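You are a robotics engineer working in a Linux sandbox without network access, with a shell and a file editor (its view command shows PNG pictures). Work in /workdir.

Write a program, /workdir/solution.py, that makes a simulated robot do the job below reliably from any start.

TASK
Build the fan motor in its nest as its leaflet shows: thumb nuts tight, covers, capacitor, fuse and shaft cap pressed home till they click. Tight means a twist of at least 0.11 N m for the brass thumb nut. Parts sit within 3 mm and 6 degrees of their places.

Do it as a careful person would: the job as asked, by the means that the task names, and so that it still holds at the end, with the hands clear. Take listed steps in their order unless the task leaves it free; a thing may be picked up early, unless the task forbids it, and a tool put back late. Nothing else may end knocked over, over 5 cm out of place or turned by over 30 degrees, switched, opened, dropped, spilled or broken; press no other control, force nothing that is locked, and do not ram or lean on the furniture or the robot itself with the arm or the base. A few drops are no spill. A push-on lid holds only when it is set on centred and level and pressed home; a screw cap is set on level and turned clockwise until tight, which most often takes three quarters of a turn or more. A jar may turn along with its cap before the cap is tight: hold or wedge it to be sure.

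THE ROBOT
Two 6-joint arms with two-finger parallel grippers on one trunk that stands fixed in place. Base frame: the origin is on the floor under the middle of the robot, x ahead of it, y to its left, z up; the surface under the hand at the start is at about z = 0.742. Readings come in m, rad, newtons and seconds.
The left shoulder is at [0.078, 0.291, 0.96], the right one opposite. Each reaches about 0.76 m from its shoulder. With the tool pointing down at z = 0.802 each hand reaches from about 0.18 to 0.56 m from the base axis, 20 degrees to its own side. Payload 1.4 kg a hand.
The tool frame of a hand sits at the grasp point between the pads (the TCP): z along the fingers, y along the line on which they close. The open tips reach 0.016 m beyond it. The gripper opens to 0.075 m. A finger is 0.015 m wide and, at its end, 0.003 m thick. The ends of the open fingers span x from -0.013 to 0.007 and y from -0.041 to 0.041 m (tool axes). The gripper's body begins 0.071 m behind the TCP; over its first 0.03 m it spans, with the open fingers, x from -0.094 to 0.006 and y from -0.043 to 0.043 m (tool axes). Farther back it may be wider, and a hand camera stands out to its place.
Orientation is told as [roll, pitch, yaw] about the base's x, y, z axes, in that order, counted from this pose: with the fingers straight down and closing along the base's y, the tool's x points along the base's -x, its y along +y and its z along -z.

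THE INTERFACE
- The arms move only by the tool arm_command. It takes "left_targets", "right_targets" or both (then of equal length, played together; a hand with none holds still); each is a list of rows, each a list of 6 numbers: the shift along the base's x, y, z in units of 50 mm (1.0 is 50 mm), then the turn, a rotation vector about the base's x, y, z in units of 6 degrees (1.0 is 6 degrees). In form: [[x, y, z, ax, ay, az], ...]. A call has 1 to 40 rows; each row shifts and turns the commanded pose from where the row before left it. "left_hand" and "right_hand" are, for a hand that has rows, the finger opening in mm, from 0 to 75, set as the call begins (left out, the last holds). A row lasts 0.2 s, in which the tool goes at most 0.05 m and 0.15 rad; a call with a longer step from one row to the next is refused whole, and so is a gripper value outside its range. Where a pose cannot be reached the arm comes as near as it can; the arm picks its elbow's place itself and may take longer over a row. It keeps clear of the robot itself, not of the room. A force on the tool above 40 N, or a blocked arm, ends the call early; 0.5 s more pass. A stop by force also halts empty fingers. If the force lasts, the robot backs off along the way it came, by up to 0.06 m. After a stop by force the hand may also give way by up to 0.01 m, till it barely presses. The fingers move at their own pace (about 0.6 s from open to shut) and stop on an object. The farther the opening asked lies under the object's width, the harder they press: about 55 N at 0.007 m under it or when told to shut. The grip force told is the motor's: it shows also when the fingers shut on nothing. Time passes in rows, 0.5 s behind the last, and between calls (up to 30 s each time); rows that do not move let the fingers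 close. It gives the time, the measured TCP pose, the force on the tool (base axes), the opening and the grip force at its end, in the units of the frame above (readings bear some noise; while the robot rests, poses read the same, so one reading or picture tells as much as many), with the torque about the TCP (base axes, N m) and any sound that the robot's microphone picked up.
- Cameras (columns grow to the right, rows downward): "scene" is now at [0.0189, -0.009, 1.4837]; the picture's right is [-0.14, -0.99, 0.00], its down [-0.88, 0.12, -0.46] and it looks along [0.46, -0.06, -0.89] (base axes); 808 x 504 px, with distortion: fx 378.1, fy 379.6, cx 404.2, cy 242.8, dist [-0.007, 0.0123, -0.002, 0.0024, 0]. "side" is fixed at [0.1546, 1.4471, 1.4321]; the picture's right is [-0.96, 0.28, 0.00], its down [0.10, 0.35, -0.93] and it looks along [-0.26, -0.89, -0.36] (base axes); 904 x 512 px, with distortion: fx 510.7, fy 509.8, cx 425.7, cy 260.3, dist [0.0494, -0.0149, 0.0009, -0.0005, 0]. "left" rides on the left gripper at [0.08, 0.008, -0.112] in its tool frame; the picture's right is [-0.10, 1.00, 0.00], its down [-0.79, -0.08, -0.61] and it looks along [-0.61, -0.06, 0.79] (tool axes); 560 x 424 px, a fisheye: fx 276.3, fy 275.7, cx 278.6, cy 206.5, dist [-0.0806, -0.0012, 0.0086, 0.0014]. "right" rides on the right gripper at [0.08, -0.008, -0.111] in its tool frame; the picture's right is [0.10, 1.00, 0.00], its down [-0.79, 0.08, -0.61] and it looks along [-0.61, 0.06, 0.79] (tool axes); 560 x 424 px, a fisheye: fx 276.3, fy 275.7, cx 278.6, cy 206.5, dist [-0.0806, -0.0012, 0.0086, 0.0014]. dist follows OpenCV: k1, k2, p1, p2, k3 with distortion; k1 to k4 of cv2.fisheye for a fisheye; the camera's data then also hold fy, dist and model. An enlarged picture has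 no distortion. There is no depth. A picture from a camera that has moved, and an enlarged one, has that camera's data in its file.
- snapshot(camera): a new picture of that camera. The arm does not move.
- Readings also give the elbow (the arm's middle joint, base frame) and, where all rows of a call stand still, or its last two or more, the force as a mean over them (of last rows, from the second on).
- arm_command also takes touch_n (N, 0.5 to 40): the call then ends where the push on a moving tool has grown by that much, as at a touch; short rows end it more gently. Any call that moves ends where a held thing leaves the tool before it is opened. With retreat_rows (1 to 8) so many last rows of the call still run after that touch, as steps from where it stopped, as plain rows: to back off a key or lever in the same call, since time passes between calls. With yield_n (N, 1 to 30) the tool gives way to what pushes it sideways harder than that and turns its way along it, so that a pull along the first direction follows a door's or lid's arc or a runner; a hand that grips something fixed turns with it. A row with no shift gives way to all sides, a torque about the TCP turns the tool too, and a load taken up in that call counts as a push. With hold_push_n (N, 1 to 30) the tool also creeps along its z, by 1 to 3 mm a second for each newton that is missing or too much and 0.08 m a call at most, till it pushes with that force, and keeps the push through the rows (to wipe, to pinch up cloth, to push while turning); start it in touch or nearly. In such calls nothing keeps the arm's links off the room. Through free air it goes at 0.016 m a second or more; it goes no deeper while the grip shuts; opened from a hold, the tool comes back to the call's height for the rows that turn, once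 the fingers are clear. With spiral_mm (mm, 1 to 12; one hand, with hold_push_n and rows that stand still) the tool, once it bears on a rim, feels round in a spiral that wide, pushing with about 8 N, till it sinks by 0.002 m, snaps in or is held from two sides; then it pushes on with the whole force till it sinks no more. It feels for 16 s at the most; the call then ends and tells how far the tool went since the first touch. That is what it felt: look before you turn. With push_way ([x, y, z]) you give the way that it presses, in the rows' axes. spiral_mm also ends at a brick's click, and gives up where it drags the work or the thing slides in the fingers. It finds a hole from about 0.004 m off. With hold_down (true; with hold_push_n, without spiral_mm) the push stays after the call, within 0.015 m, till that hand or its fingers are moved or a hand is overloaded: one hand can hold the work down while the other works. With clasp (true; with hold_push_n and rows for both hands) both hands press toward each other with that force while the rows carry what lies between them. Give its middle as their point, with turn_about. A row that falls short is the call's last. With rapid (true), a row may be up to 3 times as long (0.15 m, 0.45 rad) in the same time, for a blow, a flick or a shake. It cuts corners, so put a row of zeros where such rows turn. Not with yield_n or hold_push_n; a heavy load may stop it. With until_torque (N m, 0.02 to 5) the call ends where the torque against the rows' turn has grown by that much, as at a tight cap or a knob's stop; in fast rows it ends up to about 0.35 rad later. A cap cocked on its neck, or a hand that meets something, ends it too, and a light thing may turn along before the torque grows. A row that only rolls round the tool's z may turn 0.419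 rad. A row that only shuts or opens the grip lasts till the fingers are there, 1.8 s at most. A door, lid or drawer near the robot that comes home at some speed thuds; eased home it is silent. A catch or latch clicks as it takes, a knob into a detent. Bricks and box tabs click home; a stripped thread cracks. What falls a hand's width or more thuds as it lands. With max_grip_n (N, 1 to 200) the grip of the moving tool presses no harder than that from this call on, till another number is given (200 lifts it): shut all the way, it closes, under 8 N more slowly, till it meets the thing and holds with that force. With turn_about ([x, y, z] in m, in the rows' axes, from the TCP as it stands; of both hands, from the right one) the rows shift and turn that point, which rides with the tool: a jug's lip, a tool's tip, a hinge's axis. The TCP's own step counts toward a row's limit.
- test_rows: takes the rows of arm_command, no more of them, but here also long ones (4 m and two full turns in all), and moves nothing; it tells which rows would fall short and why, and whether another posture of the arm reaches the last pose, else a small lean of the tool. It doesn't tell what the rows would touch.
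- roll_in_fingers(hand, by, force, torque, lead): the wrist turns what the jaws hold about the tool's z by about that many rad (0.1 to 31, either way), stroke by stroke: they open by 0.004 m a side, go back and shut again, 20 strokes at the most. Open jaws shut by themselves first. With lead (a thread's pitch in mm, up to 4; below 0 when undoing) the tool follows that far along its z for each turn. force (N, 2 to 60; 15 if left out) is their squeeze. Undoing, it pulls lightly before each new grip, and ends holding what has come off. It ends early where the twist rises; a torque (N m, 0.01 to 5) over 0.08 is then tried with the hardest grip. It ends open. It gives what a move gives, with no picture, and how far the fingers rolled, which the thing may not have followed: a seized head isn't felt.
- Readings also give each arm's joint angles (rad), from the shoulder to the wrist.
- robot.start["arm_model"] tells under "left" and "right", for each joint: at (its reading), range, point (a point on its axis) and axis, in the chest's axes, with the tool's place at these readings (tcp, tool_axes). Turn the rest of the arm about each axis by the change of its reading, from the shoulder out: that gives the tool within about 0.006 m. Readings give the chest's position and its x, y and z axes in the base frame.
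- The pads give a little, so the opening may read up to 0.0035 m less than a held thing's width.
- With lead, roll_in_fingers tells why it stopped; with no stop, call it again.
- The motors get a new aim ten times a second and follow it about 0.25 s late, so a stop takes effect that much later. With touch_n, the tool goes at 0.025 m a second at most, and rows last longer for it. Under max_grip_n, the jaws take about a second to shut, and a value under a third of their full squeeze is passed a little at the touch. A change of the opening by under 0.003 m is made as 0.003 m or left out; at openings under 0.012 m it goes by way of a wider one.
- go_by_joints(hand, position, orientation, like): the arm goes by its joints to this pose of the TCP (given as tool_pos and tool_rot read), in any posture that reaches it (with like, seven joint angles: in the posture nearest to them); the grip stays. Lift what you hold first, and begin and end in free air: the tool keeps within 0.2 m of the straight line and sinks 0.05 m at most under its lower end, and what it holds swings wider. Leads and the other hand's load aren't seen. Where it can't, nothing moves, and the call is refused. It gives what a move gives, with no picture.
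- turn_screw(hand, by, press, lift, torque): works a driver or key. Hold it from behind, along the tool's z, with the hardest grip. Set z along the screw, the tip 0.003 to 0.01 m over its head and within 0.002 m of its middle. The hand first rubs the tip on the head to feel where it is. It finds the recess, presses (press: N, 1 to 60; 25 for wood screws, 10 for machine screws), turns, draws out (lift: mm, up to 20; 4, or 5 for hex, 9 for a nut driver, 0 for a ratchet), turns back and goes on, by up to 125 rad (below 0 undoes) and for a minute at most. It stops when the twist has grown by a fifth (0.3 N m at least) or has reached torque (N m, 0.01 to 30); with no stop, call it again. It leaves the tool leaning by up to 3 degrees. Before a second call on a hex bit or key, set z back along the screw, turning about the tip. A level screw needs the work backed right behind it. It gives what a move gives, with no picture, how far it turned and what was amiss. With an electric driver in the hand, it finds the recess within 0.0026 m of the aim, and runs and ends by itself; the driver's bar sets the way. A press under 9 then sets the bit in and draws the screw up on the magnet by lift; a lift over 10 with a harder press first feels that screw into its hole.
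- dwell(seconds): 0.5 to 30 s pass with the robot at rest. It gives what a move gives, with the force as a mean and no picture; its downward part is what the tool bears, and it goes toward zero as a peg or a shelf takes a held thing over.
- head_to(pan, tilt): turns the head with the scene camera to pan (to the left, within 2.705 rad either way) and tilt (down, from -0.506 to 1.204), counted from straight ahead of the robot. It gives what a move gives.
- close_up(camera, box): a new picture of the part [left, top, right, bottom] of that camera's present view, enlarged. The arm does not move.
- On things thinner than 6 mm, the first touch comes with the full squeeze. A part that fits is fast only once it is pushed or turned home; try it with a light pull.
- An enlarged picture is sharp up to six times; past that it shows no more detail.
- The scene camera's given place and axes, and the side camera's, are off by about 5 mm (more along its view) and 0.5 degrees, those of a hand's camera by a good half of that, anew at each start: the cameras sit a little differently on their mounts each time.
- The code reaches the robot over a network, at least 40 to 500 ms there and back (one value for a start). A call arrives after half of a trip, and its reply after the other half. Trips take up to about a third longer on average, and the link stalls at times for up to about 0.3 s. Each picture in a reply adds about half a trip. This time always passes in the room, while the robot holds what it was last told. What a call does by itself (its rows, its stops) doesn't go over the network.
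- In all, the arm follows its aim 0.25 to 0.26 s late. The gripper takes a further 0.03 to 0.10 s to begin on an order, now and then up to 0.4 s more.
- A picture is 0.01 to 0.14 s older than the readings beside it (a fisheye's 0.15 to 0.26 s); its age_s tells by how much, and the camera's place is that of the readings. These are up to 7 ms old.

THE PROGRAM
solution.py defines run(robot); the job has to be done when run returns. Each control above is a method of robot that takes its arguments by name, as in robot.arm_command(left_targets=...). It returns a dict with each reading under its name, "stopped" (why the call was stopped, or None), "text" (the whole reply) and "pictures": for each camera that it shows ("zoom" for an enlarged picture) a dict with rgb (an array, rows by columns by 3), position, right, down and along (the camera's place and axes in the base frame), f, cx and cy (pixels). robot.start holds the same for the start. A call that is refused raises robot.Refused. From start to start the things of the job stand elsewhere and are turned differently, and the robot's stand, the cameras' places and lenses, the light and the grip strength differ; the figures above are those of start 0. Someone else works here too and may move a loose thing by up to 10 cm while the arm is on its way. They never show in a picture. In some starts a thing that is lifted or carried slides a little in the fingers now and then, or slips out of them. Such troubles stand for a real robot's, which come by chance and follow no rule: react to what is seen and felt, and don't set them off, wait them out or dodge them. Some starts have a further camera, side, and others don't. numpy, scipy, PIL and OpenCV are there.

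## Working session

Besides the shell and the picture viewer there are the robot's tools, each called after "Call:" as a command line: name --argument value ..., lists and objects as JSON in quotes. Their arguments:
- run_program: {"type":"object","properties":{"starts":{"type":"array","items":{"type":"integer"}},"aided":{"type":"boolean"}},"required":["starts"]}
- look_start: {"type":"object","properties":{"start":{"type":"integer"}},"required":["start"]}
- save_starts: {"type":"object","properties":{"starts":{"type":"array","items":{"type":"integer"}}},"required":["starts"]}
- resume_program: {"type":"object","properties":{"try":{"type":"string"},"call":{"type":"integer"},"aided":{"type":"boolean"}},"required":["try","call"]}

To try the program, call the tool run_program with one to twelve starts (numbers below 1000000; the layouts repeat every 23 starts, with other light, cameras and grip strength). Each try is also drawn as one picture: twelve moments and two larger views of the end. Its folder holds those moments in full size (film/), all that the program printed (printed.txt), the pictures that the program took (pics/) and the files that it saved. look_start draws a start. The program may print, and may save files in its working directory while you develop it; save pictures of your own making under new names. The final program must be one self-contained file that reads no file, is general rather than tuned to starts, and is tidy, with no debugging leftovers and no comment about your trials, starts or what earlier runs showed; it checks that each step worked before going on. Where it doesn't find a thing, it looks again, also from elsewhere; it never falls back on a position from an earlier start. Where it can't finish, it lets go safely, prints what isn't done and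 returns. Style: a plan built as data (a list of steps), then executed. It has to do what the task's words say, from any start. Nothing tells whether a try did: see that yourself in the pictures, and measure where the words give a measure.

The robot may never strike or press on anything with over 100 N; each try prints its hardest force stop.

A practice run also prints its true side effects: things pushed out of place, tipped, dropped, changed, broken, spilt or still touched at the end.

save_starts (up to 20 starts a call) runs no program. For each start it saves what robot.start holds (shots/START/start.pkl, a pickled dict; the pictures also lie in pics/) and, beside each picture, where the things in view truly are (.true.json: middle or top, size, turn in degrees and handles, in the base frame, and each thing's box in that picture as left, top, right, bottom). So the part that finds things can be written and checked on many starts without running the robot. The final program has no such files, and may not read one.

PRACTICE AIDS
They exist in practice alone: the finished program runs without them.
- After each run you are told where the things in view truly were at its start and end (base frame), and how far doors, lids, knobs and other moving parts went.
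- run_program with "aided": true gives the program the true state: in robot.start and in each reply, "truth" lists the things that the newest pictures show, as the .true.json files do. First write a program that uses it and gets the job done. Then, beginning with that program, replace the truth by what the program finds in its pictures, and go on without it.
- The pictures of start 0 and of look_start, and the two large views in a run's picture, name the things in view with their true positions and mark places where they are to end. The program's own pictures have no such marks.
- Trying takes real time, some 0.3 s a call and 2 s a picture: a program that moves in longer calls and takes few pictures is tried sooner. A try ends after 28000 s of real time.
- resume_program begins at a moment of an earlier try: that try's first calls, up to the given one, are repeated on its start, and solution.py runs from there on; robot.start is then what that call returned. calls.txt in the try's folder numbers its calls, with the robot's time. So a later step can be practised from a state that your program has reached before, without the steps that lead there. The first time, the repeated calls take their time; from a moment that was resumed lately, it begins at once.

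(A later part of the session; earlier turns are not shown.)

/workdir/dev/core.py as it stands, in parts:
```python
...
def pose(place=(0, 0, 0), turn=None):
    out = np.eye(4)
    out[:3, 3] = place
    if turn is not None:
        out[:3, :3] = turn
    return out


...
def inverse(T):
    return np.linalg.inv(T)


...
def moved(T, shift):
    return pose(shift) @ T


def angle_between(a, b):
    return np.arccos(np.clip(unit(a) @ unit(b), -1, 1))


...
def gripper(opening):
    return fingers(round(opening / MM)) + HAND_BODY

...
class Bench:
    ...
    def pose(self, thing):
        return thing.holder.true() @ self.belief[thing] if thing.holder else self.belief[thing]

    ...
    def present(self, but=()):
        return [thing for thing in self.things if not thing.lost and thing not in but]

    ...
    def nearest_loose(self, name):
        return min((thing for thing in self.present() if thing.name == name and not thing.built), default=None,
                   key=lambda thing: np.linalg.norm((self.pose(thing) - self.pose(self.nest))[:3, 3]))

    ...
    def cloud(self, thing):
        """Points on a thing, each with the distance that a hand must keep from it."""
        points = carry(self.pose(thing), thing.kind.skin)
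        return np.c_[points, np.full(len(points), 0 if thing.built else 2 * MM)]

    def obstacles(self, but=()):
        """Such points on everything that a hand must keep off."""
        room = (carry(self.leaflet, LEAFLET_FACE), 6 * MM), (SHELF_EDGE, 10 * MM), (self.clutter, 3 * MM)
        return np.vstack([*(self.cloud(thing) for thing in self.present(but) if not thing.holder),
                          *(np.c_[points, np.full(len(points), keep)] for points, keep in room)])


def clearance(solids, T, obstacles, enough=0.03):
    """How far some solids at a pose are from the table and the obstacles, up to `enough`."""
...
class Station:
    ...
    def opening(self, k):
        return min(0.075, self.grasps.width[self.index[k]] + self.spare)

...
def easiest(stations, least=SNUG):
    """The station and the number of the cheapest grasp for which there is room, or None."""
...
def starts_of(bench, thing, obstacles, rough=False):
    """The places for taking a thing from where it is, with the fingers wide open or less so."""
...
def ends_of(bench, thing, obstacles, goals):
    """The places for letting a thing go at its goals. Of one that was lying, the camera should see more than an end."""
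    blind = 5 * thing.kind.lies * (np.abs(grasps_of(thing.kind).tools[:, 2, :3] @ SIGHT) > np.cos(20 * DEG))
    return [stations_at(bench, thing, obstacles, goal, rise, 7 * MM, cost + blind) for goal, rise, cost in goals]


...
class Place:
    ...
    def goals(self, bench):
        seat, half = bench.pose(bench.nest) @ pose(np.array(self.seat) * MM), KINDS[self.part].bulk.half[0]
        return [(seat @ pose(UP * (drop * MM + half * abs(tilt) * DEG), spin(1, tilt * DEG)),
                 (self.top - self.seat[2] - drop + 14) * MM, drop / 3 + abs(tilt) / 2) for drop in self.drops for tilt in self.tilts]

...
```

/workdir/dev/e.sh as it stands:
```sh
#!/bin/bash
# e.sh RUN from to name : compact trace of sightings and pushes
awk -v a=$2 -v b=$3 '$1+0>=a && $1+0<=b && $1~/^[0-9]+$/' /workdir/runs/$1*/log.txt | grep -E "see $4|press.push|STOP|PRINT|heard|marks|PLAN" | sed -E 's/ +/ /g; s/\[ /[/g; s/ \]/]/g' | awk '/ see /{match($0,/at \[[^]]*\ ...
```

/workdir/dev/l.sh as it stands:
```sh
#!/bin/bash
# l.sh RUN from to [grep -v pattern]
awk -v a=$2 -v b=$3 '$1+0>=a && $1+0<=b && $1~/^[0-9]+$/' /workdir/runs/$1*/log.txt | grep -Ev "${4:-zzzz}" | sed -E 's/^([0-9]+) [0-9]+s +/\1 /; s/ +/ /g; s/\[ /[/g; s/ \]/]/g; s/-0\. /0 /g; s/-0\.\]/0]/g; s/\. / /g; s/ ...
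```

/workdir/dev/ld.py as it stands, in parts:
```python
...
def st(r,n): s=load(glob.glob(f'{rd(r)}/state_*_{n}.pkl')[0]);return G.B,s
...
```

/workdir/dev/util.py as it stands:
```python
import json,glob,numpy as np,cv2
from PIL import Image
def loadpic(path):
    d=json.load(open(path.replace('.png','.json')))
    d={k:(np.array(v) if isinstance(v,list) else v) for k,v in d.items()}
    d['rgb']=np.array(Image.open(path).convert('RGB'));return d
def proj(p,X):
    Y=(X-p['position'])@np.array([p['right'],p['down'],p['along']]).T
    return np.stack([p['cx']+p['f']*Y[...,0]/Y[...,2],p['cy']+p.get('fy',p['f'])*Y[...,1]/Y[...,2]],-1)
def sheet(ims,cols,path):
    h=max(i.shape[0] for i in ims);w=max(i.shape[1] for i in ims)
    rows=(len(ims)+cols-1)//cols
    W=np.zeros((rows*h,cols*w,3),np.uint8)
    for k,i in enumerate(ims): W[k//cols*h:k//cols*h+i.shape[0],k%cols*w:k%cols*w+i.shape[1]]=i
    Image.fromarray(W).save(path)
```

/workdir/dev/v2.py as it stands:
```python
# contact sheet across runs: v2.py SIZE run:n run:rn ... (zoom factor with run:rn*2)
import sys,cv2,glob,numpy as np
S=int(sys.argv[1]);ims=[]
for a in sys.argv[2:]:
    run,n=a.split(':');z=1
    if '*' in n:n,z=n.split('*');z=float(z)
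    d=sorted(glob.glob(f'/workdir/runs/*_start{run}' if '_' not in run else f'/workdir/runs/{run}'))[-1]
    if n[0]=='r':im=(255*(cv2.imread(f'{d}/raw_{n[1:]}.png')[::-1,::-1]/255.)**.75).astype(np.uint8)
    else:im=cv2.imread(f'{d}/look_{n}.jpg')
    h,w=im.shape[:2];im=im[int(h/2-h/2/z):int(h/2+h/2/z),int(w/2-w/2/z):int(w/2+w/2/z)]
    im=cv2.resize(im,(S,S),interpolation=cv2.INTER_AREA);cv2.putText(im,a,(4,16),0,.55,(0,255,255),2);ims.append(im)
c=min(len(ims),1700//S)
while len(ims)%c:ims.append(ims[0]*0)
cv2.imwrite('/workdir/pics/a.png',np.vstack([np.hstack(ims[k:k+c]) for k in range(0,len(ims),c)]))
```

View /workdir/pics/a.png

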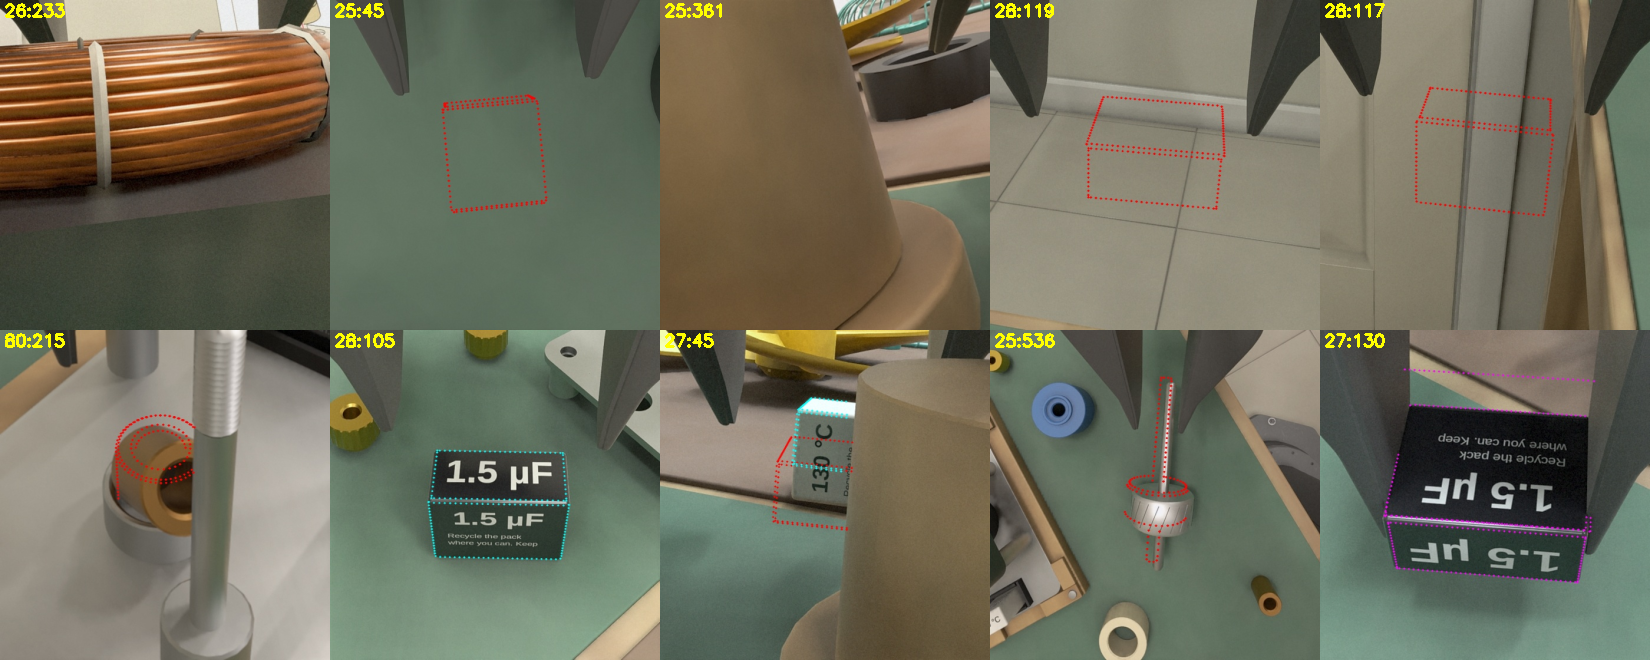

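```bash
cd /workdir && bash dev/l.sh 033_start80 190 202 "see nest"; bash dev/e.sh 033_start80 230 327 bush | cut -c1-2500; echo; bash dev/e.sh 033_start55 80 145 fuse | cut -c1-1800; echo; bash dev/e.sh 033_start55 320 378 spacer | cut -c1-1500
```

```text
190 l take.grip 2 tcp [320.6 -128 770.9] F [1.4 -2.1 0.1] w14.6 g54 
191 l take.settle 20 at [204 -161.4 35.2] tilt [0.3 0.3] yaw 45.5 F [0.2 0.9 -0.6] w14.6 g54 
192 see bush ok sup 0.79 n227 d [0 -0.1 2] [0 0.1 0] at [204.5 -161.2 36.8] tilt [0.3 0.4] yaw 45.5
192 PLAN bush left pitch 15>16 final True cost 2.8 open 22 goal at [0 0 13] tilt [0 0] yaw 60.0
193 l travel.settle 31 at [-0.3 -2.1 34.5] tilt [-0.1 0.1] yaw 60.1 F [-1.2 -0.2 0.1] w14.6 g54 
195 see bush ok sup 0.72 n115 d [-0.3 0.3 0.3] [0 -0.3 0] at [0.2 -3.6 35.7] tilt [-0.1 -0.2] yaw 59.9
196 l line_up.settle 16 at [-0.6 0 32] tilt [0 0.2] yaw 59.9 F [-0.3 0.7 -0.3] w14.6 g54 
198 see bush ok sup 0.79 n164 d [-0.2 0.3 0.4] [0.1 0.2 0] at [-1.7 0.7 31.9] tilt [0.1 0.3] yaw 60.1
199 l enter.rub 19 at [-0.4 -0.3 22.1] tilt [0.1 0] yaw 59.9 F [0.3 0.4 -0.1] w14.6 g54 
201 see bush ok sup 0.83 n135 d [-0.2 0.3 0.3] [0.1 -0.4 0] at [0.1 -0.5 22.4] tilt [0.2 -0.4] yaw 59.8
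202 l lower.rub 19 at [1.6 3.5 22.4] tilt [-0.3 -0.9] yaw 59.9 F [-1.1 0.3 2.9] w14.6 g54 
232 .79 [151.5 -161.5 36.3] [0.3 0.5] | 232  PLAN bush left pitch 16>16 final True cost 2.2 open 22 goal at [0 0 13] [0 0] yaw 105.0
235 .77 [0.2 0.1 39.8] [-0.1 -0.4] | 238 .75 [3.8 4.9 37.1] [-0.9 -1] | 241 .74 [4.7 6.8 36] [-1 -1.5] | 244 .75 [4.5 7 35.8] [-1 -1.6] | 248 .76 [6.1 8.9 34] [-1.3 -2.2] | 251 .76 [6.8 10.9 31.6] [-1.7 -3.4] | 254 .65 [8 12.6 23.7] [-2.1 -3.6] | 258 .64 [7 13.5 23.7] [-2 -3.6] | 262 .67 [5 14.4 23.7] [-1.8 -3.9] | 266 .68 [3.2 14.6 24.3] [-2.8 -5.4] | 269 .67 [1.8 15.1 24.1] [-1.6 -4] | 273 .68 [0.8 15.4 24.2] [-1.9 -4.9] | 277 .75 [-1.9 15 26.2] [-0.2 -4.1] | 280 .73 [-1.5 15.7 24.5] [-0.2 -4.6] | 283 .73 [-1.4 15.6 24.4] [0.1 -4.2] | 287 .73 [-1.6 15.3 25.9] [-1 -5.4] | 290 .73 [-1.4 15.3 25.5] [-0.2 -4.3] | 293 .74 [-1 15.4 25.2] [-0.1 -4.2] | 296 .74 [-0.6 15.6 24.6] [-0.2 -4.1] | 299 .72 [-0.2 15.8 24.2] [-0.8 -4.6] | 303 .72 [-0.7 15.4 25.5] [-1.2 -5.3] | 306 .72 [-1.4 15 25.7] [-0.3 -4.4] | 309 .71 [-1.7 15 25.7] [0.4 -4] | 312 .69 [-0.9 15.4 25.2] [-0.3 -4.8] | 315 .68 [0 15.6 23.8] [0.1 -4] | 319 .65 [0.5 15.8 23.9] [-0.2 -4.6] | 323 .60 [1.7 15.1 24.7] [-3 -7] | 326 .56 [2.7 14.8 24.7] [-2.8 -5.7] | 327  PRINT Trouble: the bush does not go in
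327  PLAN bush left pitch 6>0 final False cost 0.3 open 22 goal at [63.6 -174.7 0] [0 0] yaw 119.9

80 .71 [-65.9 0.4 16.2] [0 0.3] | 83 .69 [-64.5 -0.1 15.2] [-0.6 0] | 86 .67 [-64.9 -0.2 16] [0.1 -0.3] | 89 .76 [-68.1 -0.5 17.6] [0.2 -0.2] | 92 .68 [-65.5 -0.1 16.3] [-0.1 0.6] | 95 .67 [-64.2 0 15.2] [-0.8 0.1] | 98 .67 [-65 0 16] [-0.2 -0.1] | 101 .74 [-68.5 -0.3 17.6] [0.1 -0.4] | 104 .71 [-65.6 0.8 16.4] [0.1 0.6] | 107 .71 [-66.9 0.4 17.7] [-0.7 -0.3] | 110 .68 [-65.5 -0.4 16.5] [-0.3 0.5] | 113 .68 [-65.5 0.6 16.2] [-0.4 0.1] | 116 .69 [-65.3 -0.2 16.1] [-0.4 0.2] | 119 .67 [-65.3 0.5 16.2] [-0.6 0.1] | 122 .68 [-65.3 0.2 16.4] [-0.6 0.2] | 125 .70 [-68.6 0.3 17.6] [-0.4 -0.5] | 128 .67 [-69.7 3.1 17.6] [-0.1 -0.3] | 128 .69 [-70.8 3.5 18.1] [-0.5 -1] | 131 .70 [-67.4 3.3 18.2] [-0.2 -0.5] | 134 .68 [-66.5 -0.5 14.3] [0.4 -0.4] | P[-65.7 0.2 13.6] [0 0 4] | P[-66.7 0.1 12.9] [0.6 -0.5 6.8] | 138  TEXT heard: snap
P[-69.1 -0.8 10.9] [-0.5 -2.7 9.3] | P[-66.1 0.9 13.7] [-1.6 1.1 3.8] | 145 .72 [-66.2 0.4 13.2] [-0.5 -0.2] | 145  PLAN capacitor left pitch 2>2 final False cost 14.5 open 52 goal at [-160.6 129.7 9] [-55.3 15] ya

320 .79 [49.5 -142.6 38.5] [0 -0] | 320  PLAN spacer left pitch 23>23 final True cost 3.3 open 22 goal at [0 0 35.5] [0 0] yaw 75.0
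323 .85 [1 0.8 50.6] [0 -0.2] | 326 .87 [-0.8 -0.9 37.8] [0 0.1] | 329 .84 [-0.2 -0.7 36.9] [0.1 0.1] | 332 .88 [0.4 -0.2 37.1] [0 -0] | 335 .84 [-1.2 -0.2 36.8] [0 0] | 338 .85 [-0.8 -0.7 37.1] [0.1 0.3] | 341 .84 [-1.3 -0.2 37] [-0.1 0] | 344 .86 [-0.4 0.9 37] [0.3 0.2] | 347 .87 [-0.9 0.5 36.9] [-0.1 0] | 350 .86 [-1.3 -0.5 37.9] [-0.2 0.2] | 353 .88 [0 0.3 37] [-0.3 0] | 356 .84 [-1.3 -0.1 36.9] [0.2 0] | 359 .85 [-1.3 -0.2 36.9] [-0.3 -0.1] | 362 .87 [-0.5 0.7 37.2] [-0.5 -0.1] | 365 .86 [-1.3 -0.1 37] [-0.2 0.1] | 368 .85 [-1.3 -0.1 36.8] [-0.2 0.1] | 371 .86 [-1.4 -0.1 36.9] [-0.3 0] | 378 .91 [-0.4 0 35.7] [0.3 -0.2] | 378  PLAN stator left pitch 24>24 final True cost 3.4 open 75 goal at [0 0 38] [0 -0] yaw 0.0
```

```bash
cd /workdir/dev && cat ld.py && cat > q1.py <<'E'
from ld import *
from collections import Counter
def blockers(B,t,tool,op):
    out=[]
    for o in B.present([t]):
        if clearance(gripper(op),moved(tool,UP),B.cloud(o)+[0,0,1,0],.004)<=.0007:out.append(o.name)
    return '+'.join(out)
for run,n in(('033_start28',247),('033_start63',309)):
    B=st(run,n)[0];S=PLAN[12];t=B.nearest_loose('spacer');N=B.pose(B.nest)
    print([(o.name,np.round((inverse(N)@B.pose(o))[:3,3]*1e3,1).tolist(),round(angle_between(B.pose(o)[:3,2],UP)/DEG,1)) for o in B.built[1:]])
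    ob=B.obstacles([t]);print(bool(easiest(sum(starts_of(B,t,ob),[]))),bool(easiest(sum(ends_of(B,t,ob,S.goals(B)),[]))))
    for s in ends_of(B,t,ob,S.goals(B))[0]:
        print(s.hand.side,Counter(blockers(B,t,s.tools[j],s.opening(j)) for j in np.nonzero(np.isfinite(s.cost))[0]).most_common(6))
E
python q1.py
```

```text
import sys,os,glob;sys.path.insert(0,'/workdir/dev')
os.makedirs('/tmp/ld',exist_ok=True);os.chdir('/tmp/ld')
from harness import *
from util import sheet
def rd(r): return glob.glob(f'/workdir/runs/{r}*')[0]
def st(r,n): s=load(glob.glob(f'{rd(r)}/state_*_{n}.pkl')[0]);return G.B,s
def vw(r,n):
    p,cam,tool,w,name,T=pickle.load(open(f'{rd(r)}/v_{n}.pkl','rb'));p['rgb']=cv2.imread(f'{rd(r)}/raw_{n}.png')[...,::-1].copy()
    return View(p,cam),tool,w,name,T
[('fuse', [-66.1, 0.1, 13.8], np.float64(0.9)), ('capacitor', [67.0, 0.2, 13.4], np.float64(0.8)), ('bush', [0.1, -0.0, 13.6], np.float64(0.4)), ('felt ring', [-0.1, 0.1, 11.8], np.float64(0.0)), ('black cover', [0.1, -0.1, 14.7], np.float64(0.4))]
True False
left [('nest+black cover', 25), ('black cover', 7), ('nest+black cover+stator', 6)]
right [('nest+black cover', 273), ('black cover', 71), ('nest', 24), ('nest+capacitor+black cover', 6), ('nest+capacitor+black cover+rotor', 4), ('nest+rotor', 4)]
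[('capacitor', [65.5, -1.3, 14.8], np.float64(1.6)), ('bush', [-0.3, -0.2, 14.2], np.float64(2.6)), ('felt ring', [0.3, 0.3, 13.0], np.float64(0.1)), ('black cover', [-0.0, 0.1, 14.7], np.float64(0.3))]
True False
left [('nest+black cover', 62), ('black cover', 21), ('nest+black cover+stator', 11), ('nest', 5), ('black cover+blue cover', 3), ('nest+black cover+blue cover', 3)]
right [('nest+black cover', 115), ('black cover', 51), ('nest', 18), ('nest+black cover+stator', 11), ('black cover+blue cover', 3), ('nest+black cover+blue cover', 3)]
```

```bash
cd /workdir && bash dev/l.sh 033_start25 385 440 "see nest" | cut -c1-130; python dev/v2.py 330 25:409 25:421 25:424 25:428 25:432
```

```text
385 r take.settle 20 at [-173.6 57.6 26.2] tilt [-0.2 0.3] yaw 124.8 F [2.2 2.6 -5.7] w68.9 g52 
386 see stator ok sup 0.85 n258 d [0.6 1.9 0.8] [0.1 0 0.2] at [-174.6 59.4 27] tilt [-0.1 0.3] yaw 125.0
386 PLAN stator right pitch 24>24 final True cost 2.2 open 75 goal at [0 0 38] tilt [0 0] yaw 90.0
387 r travel.settle 28 at [-0.7 -0.5 102.6] tilt [-0.2 0.1] yaw 89.9 F [2 1.8 -4.9] w68.9 g52 
389 see stator ok sup 0.81 n264 d [0 0 0] [-0.1 0 0] at [-1.8 -1.7 102.3] tilt [-0.1 0.4] yaw 89.9
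390 r line_up.settle 16 at [-0.5 -1.9 97] tilt [0 0.2] yaw 90.2 F [1 -0.1 -6.1] w68.9 g52 
392 see stator ok sup 0.83 n264 d [0 0 0] [0 0 0] at [-1.2 -1.8 97.3] tilt [0 0.2] yaw 90.3
393 r enter.rub 19 at [-1.1 -5.4 87.3] tilt [0.1 0.8] yaw 89.9 F [0.2 0.1 -6] w68.9 g52 
395 see stator ok sup 0.83 n265 d [0 0 0] [0 0 0] at [-1 -5.3 87.6] tilt [0.1 0.8] yaw 89.9
396 r enter.glide 4 at [-1.1 -8.2 89.9] tilt [0.3 1.5] yaw 89.9 F [-1 -0.6 -6.4] w68.9 g52 
397 r enter.rub 23 at [-0.3 -3.5 86.7] tilt [0.1 0.4] yaw 89.8 F [0.7 -0.2 -5.9] w68.9 g52 
399 see stator ok sup 0.84 n268 d [0.1 0.1 0] [0.2 -0.2 0] at [0 -3.5 87.1] tilt [0.1 0.2] yaw 89.8
400 r enter.rub 15 at [0.3 -0.8 81.6] tilt [0.1 1] yaw 89.9 F [1.9 1.6 -5.3] w68.9 g52 
402 see stator ok sup 0.83 n268 d [0 0 0] [0 -0.1 0] at [-0.2 -1.1 81.2] tilt [0.1 1] yaw 90.0
403 r lower.rub 30 at [-0.2 -0.9 38] tilt [-0.1 -0.1] yaw 89.9 F [0.2 0.6 -5.6] w68.9 g52 
404 r do.let_go 2 tcp [504.9 -33.3 828.1] F [1.8 1.1 -3.6] w68.9 g52 
405 r let_go.grip 2 tcp [504 -33.4 827.8] F [0.1 0.2 -1.2] w75.0 g0 
406 r let_go.glide 8 tcp [500.9 -33.2 851.2] F [2.4 1.2 -0.4] w75.0 g0 
407 r inspect.settle 16 tcp [498.3 -32.9 853.6] F [0.6 0 -0.8] w75.0 g0 
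409 see stator ok sup 0.77 n283 d [-0.9 -0.3 -0.1] [-0.1 0.3 0] at [-0.4 -0.8 37.8] tilt [0.1 0.2] yaw 90.0
409 ==== STEP 15 set the rotor in
409 PLAN rotor right pitch 44>44 final True cost 4.2 open 22 goal at [0 0 14.3] tilt [0 0] yaw -0.0
410 r travel.settle 26 tcp [624.9 -85.1 873] F [1.4 1.4 -0.7] w21.8 g0 
411 see rotor ok sup 0.73 n161 d [1.8 -2.6 -0.1] [0 -0.2 -0.1] at [135.7 93 0] tilt [0 -0.1] yaw 45.0
412 r approach.settle 16 tcp [627 -83 872.8] F [0 0.8 0.6] w21.8 g0 
413 see rotor ok sup 0.73 n161 d [0 0.6 0] [-0.1 -0.1 0] at [135.6 93.2 0] tilt [-0.1 -0.1] yaw 45.0
414 r take.glide 18 tcp [666.7 -63.3 832.8] F [-3.4 -1.7 0.1] w21.8 g0 
415 r home_in.nudge 2 tcp [668.9 -60.6 832] F [0.2 -0.2 1] w21.8 g0 
416 r home_in.nudge 2 tcp [664.8 -60.9 825.3] F [-1.5 -0.5 0.7] w21.8 g0 
417 r home_in.nudge 2 tcp [666.4 -61.6 825.3] F [1.4 0.5 -0.1] w21.8 g0 
418 r take.grip 2 tcp [667.2 -61.8 825.7] F [-0.2 0 1] w7.3 g52 
419 r take.settle 20 at [135.6 90.7 32.8] tilt [-0.2 0.4] yaw 45.0 F [-0.8 -0.1 -2.9] w7.3 g52 
420 see rotor ok sup 0.64 n127 d [2 0.9 1.1] [0.5 -0.2 0] at [136.1 93.1 33.9] tilt [0 -0.1] yaw 44.9
420 PLAN rotor right pitch 44>44 final True cost 1.0 open 14 goal at [0 0 14.3] tilt [0 0] yaw 60.0
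421 r travel.settle 26 at [1.1 3.5 93] tilt [-0.2 -0.1] yaw 59.9 F [-0.5 0.6 -2.5] w7.3 g52 
423 see rotor ok sup 0.65 n96 d [0.2 0.4 0.2] [-0.1 -0.1 0] at [-0.9 2.9 93.3] tilt [-0.1 0.2] yaw 60.1
423 see spacer ok sup 0.77 n16 d [0.1 -0.1 -0.4] [0 0 0] at [0.4 0 36] tilt [0 0.4] yaw 30.0
424 r line_up.settle 16 at [0.3 1.2 89.2] tilt [0 -0.2] yaw 59.9 F [0.2 0.3 -2.8] w7.3 g52 
426 see rotor ok sup 0.62 n110 d [0.4 0.5 -0.3] [-0.5 0.4 0] at [0.3 1.1 88.7] tilt [0 0.5] yaw 60.0
426 see spacer ok sup 0.70 n10 d [0.1 0 0] [0 0 0] at [0.5 0.1 36] tilt [0 0.4] yaw 30.0
427 r enter.rub 30 at [-1 -4.3 42.4] tilt [0.2 0.9] yaw 59.9 F [0.8 -0.3 -2.4] w7.3 g52 
429 see rotor ok sup 0.63 n93 d [-0.4 -0.6 -0.1] [0.3 -0.3 0] at [-0.1 -5.1 42.3] tilt [0.2 0.6] yaw 59.8
429 see spacer NO sup 0.00 n0 d [0 0 0] [0 0 0] at [0.5 0.1 36] tilt [0 0.4] yaw 30.0
430 r enter.glide 5 at [-1.7 -8.4 49.1] tilt [0.3 1.4] yaw 59.9 F [1.2 0.6 -3.7] w7.3 g52 
431 r enter.rub 23 at [-1.3 -5.1 42.1] tilt [0.2 1] yaw 59.9 F [1.4 0.2 -2.3] w7.3 g52 
433 see rotor ok sup 0.60 n93 d [-0.1 -0.1 0.1] [0 -0.1 0] at [-1.6 -5.3 42.5] tilt [0.2 1] yaw 59.9
433 see spacer NO sup 0.00 n0 d [0 0 0] [0 0 0] at [0.5 0.1 36] tilt [0 0.4] yaw 30.0
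434 r enter.glide 5 at [-2.7 -8.5 48.1] tilt [0.3 1.6] yaw 60.1 F [-0.5 -0.5 -2.8] w7.3 g52 
435 r enter.rub 23 at [-1.3 -4.2 40.8] tilt [0.3 1.2] yaw 59.8 F [0.7 -0.3 -2.4] w7.3 g53 
437 see rotor ok sup 0.61 n91 d [0 -0.1 0] [-0.1 0.1 0] at [-0.7 -4.7 40.8] tilt [0.4 1.4] yaw 59.8
437 see spacer NO sup 0.00 n0 d [0 0 0] [0 0 0] at [0.5 0.1 36] tilt [0 0.4] yaw 30.0
438 r enter.glide 5 at [-1.2 -7.9 48.5] tilt [0.1 2] yaw 59.9 F [-0.3 -0.1 -3.1] w7.3 g52 
439 r enter.rub 22 at [-0.9 -5.7 42.4] tilt [0.3 0.8] yaw 59.8 F [-0.9 0.6 -3] w7.3 g52 [ WARN:0@0.013] global loadsave.cpp:275 findDecoder imread_('/workdir/runs/033_start25/look_421.jpg'): can't open/read file: check file path/integrity
Traceback (most recent call last):
  File "/workdir/dev/v2.py", line 10, in <module>
    h,w=im.shape[:2];im=im[int(h/2-h/2/z):int(h/2+h/2/z),int(w/2-w/2/z):int(w/2+w/2/z)]
        ^^^^^^^^
AttributeError: 'NoneType' object has no attribute 'shape'
```

View /workdir/pics/a.png

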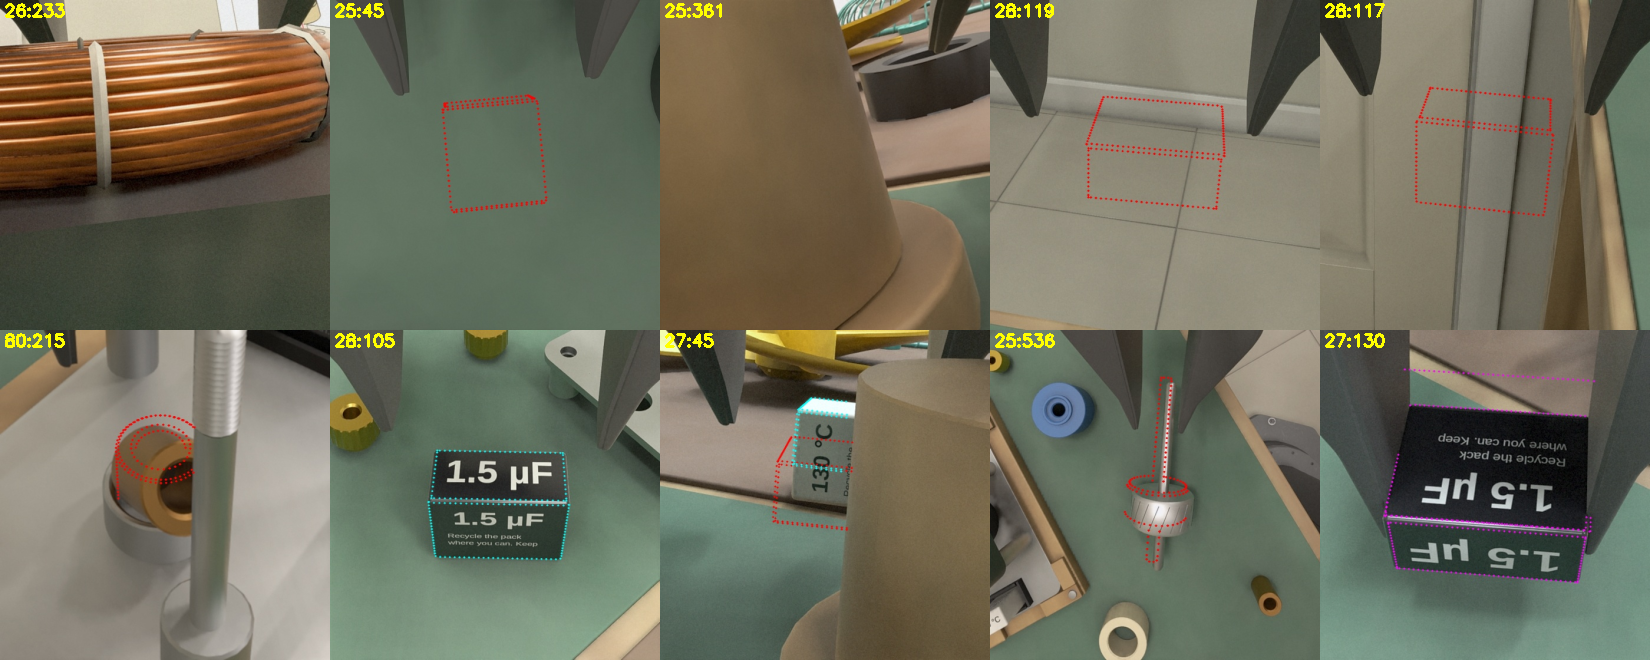

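```bash
cd /workdir; wc -l src/*.py
```

```text
   111 src/00_head.py
   154 src/10_solids.py
   162 src/20_models.py
   221 src/30_vision.py
   179 src/35_survey.py
    57 src/40_belief.py
   112 src/45_arm.py
   133 src/50_hand.py
   257 src/55_bench.py
   303 src/60_planner.py
    83 src/65_travel.py
   146 src/70_skills.py
   138 src/72_fitting.py
    81 src/75_screw.py
   182 src/90_plan.py
  2319 total
```

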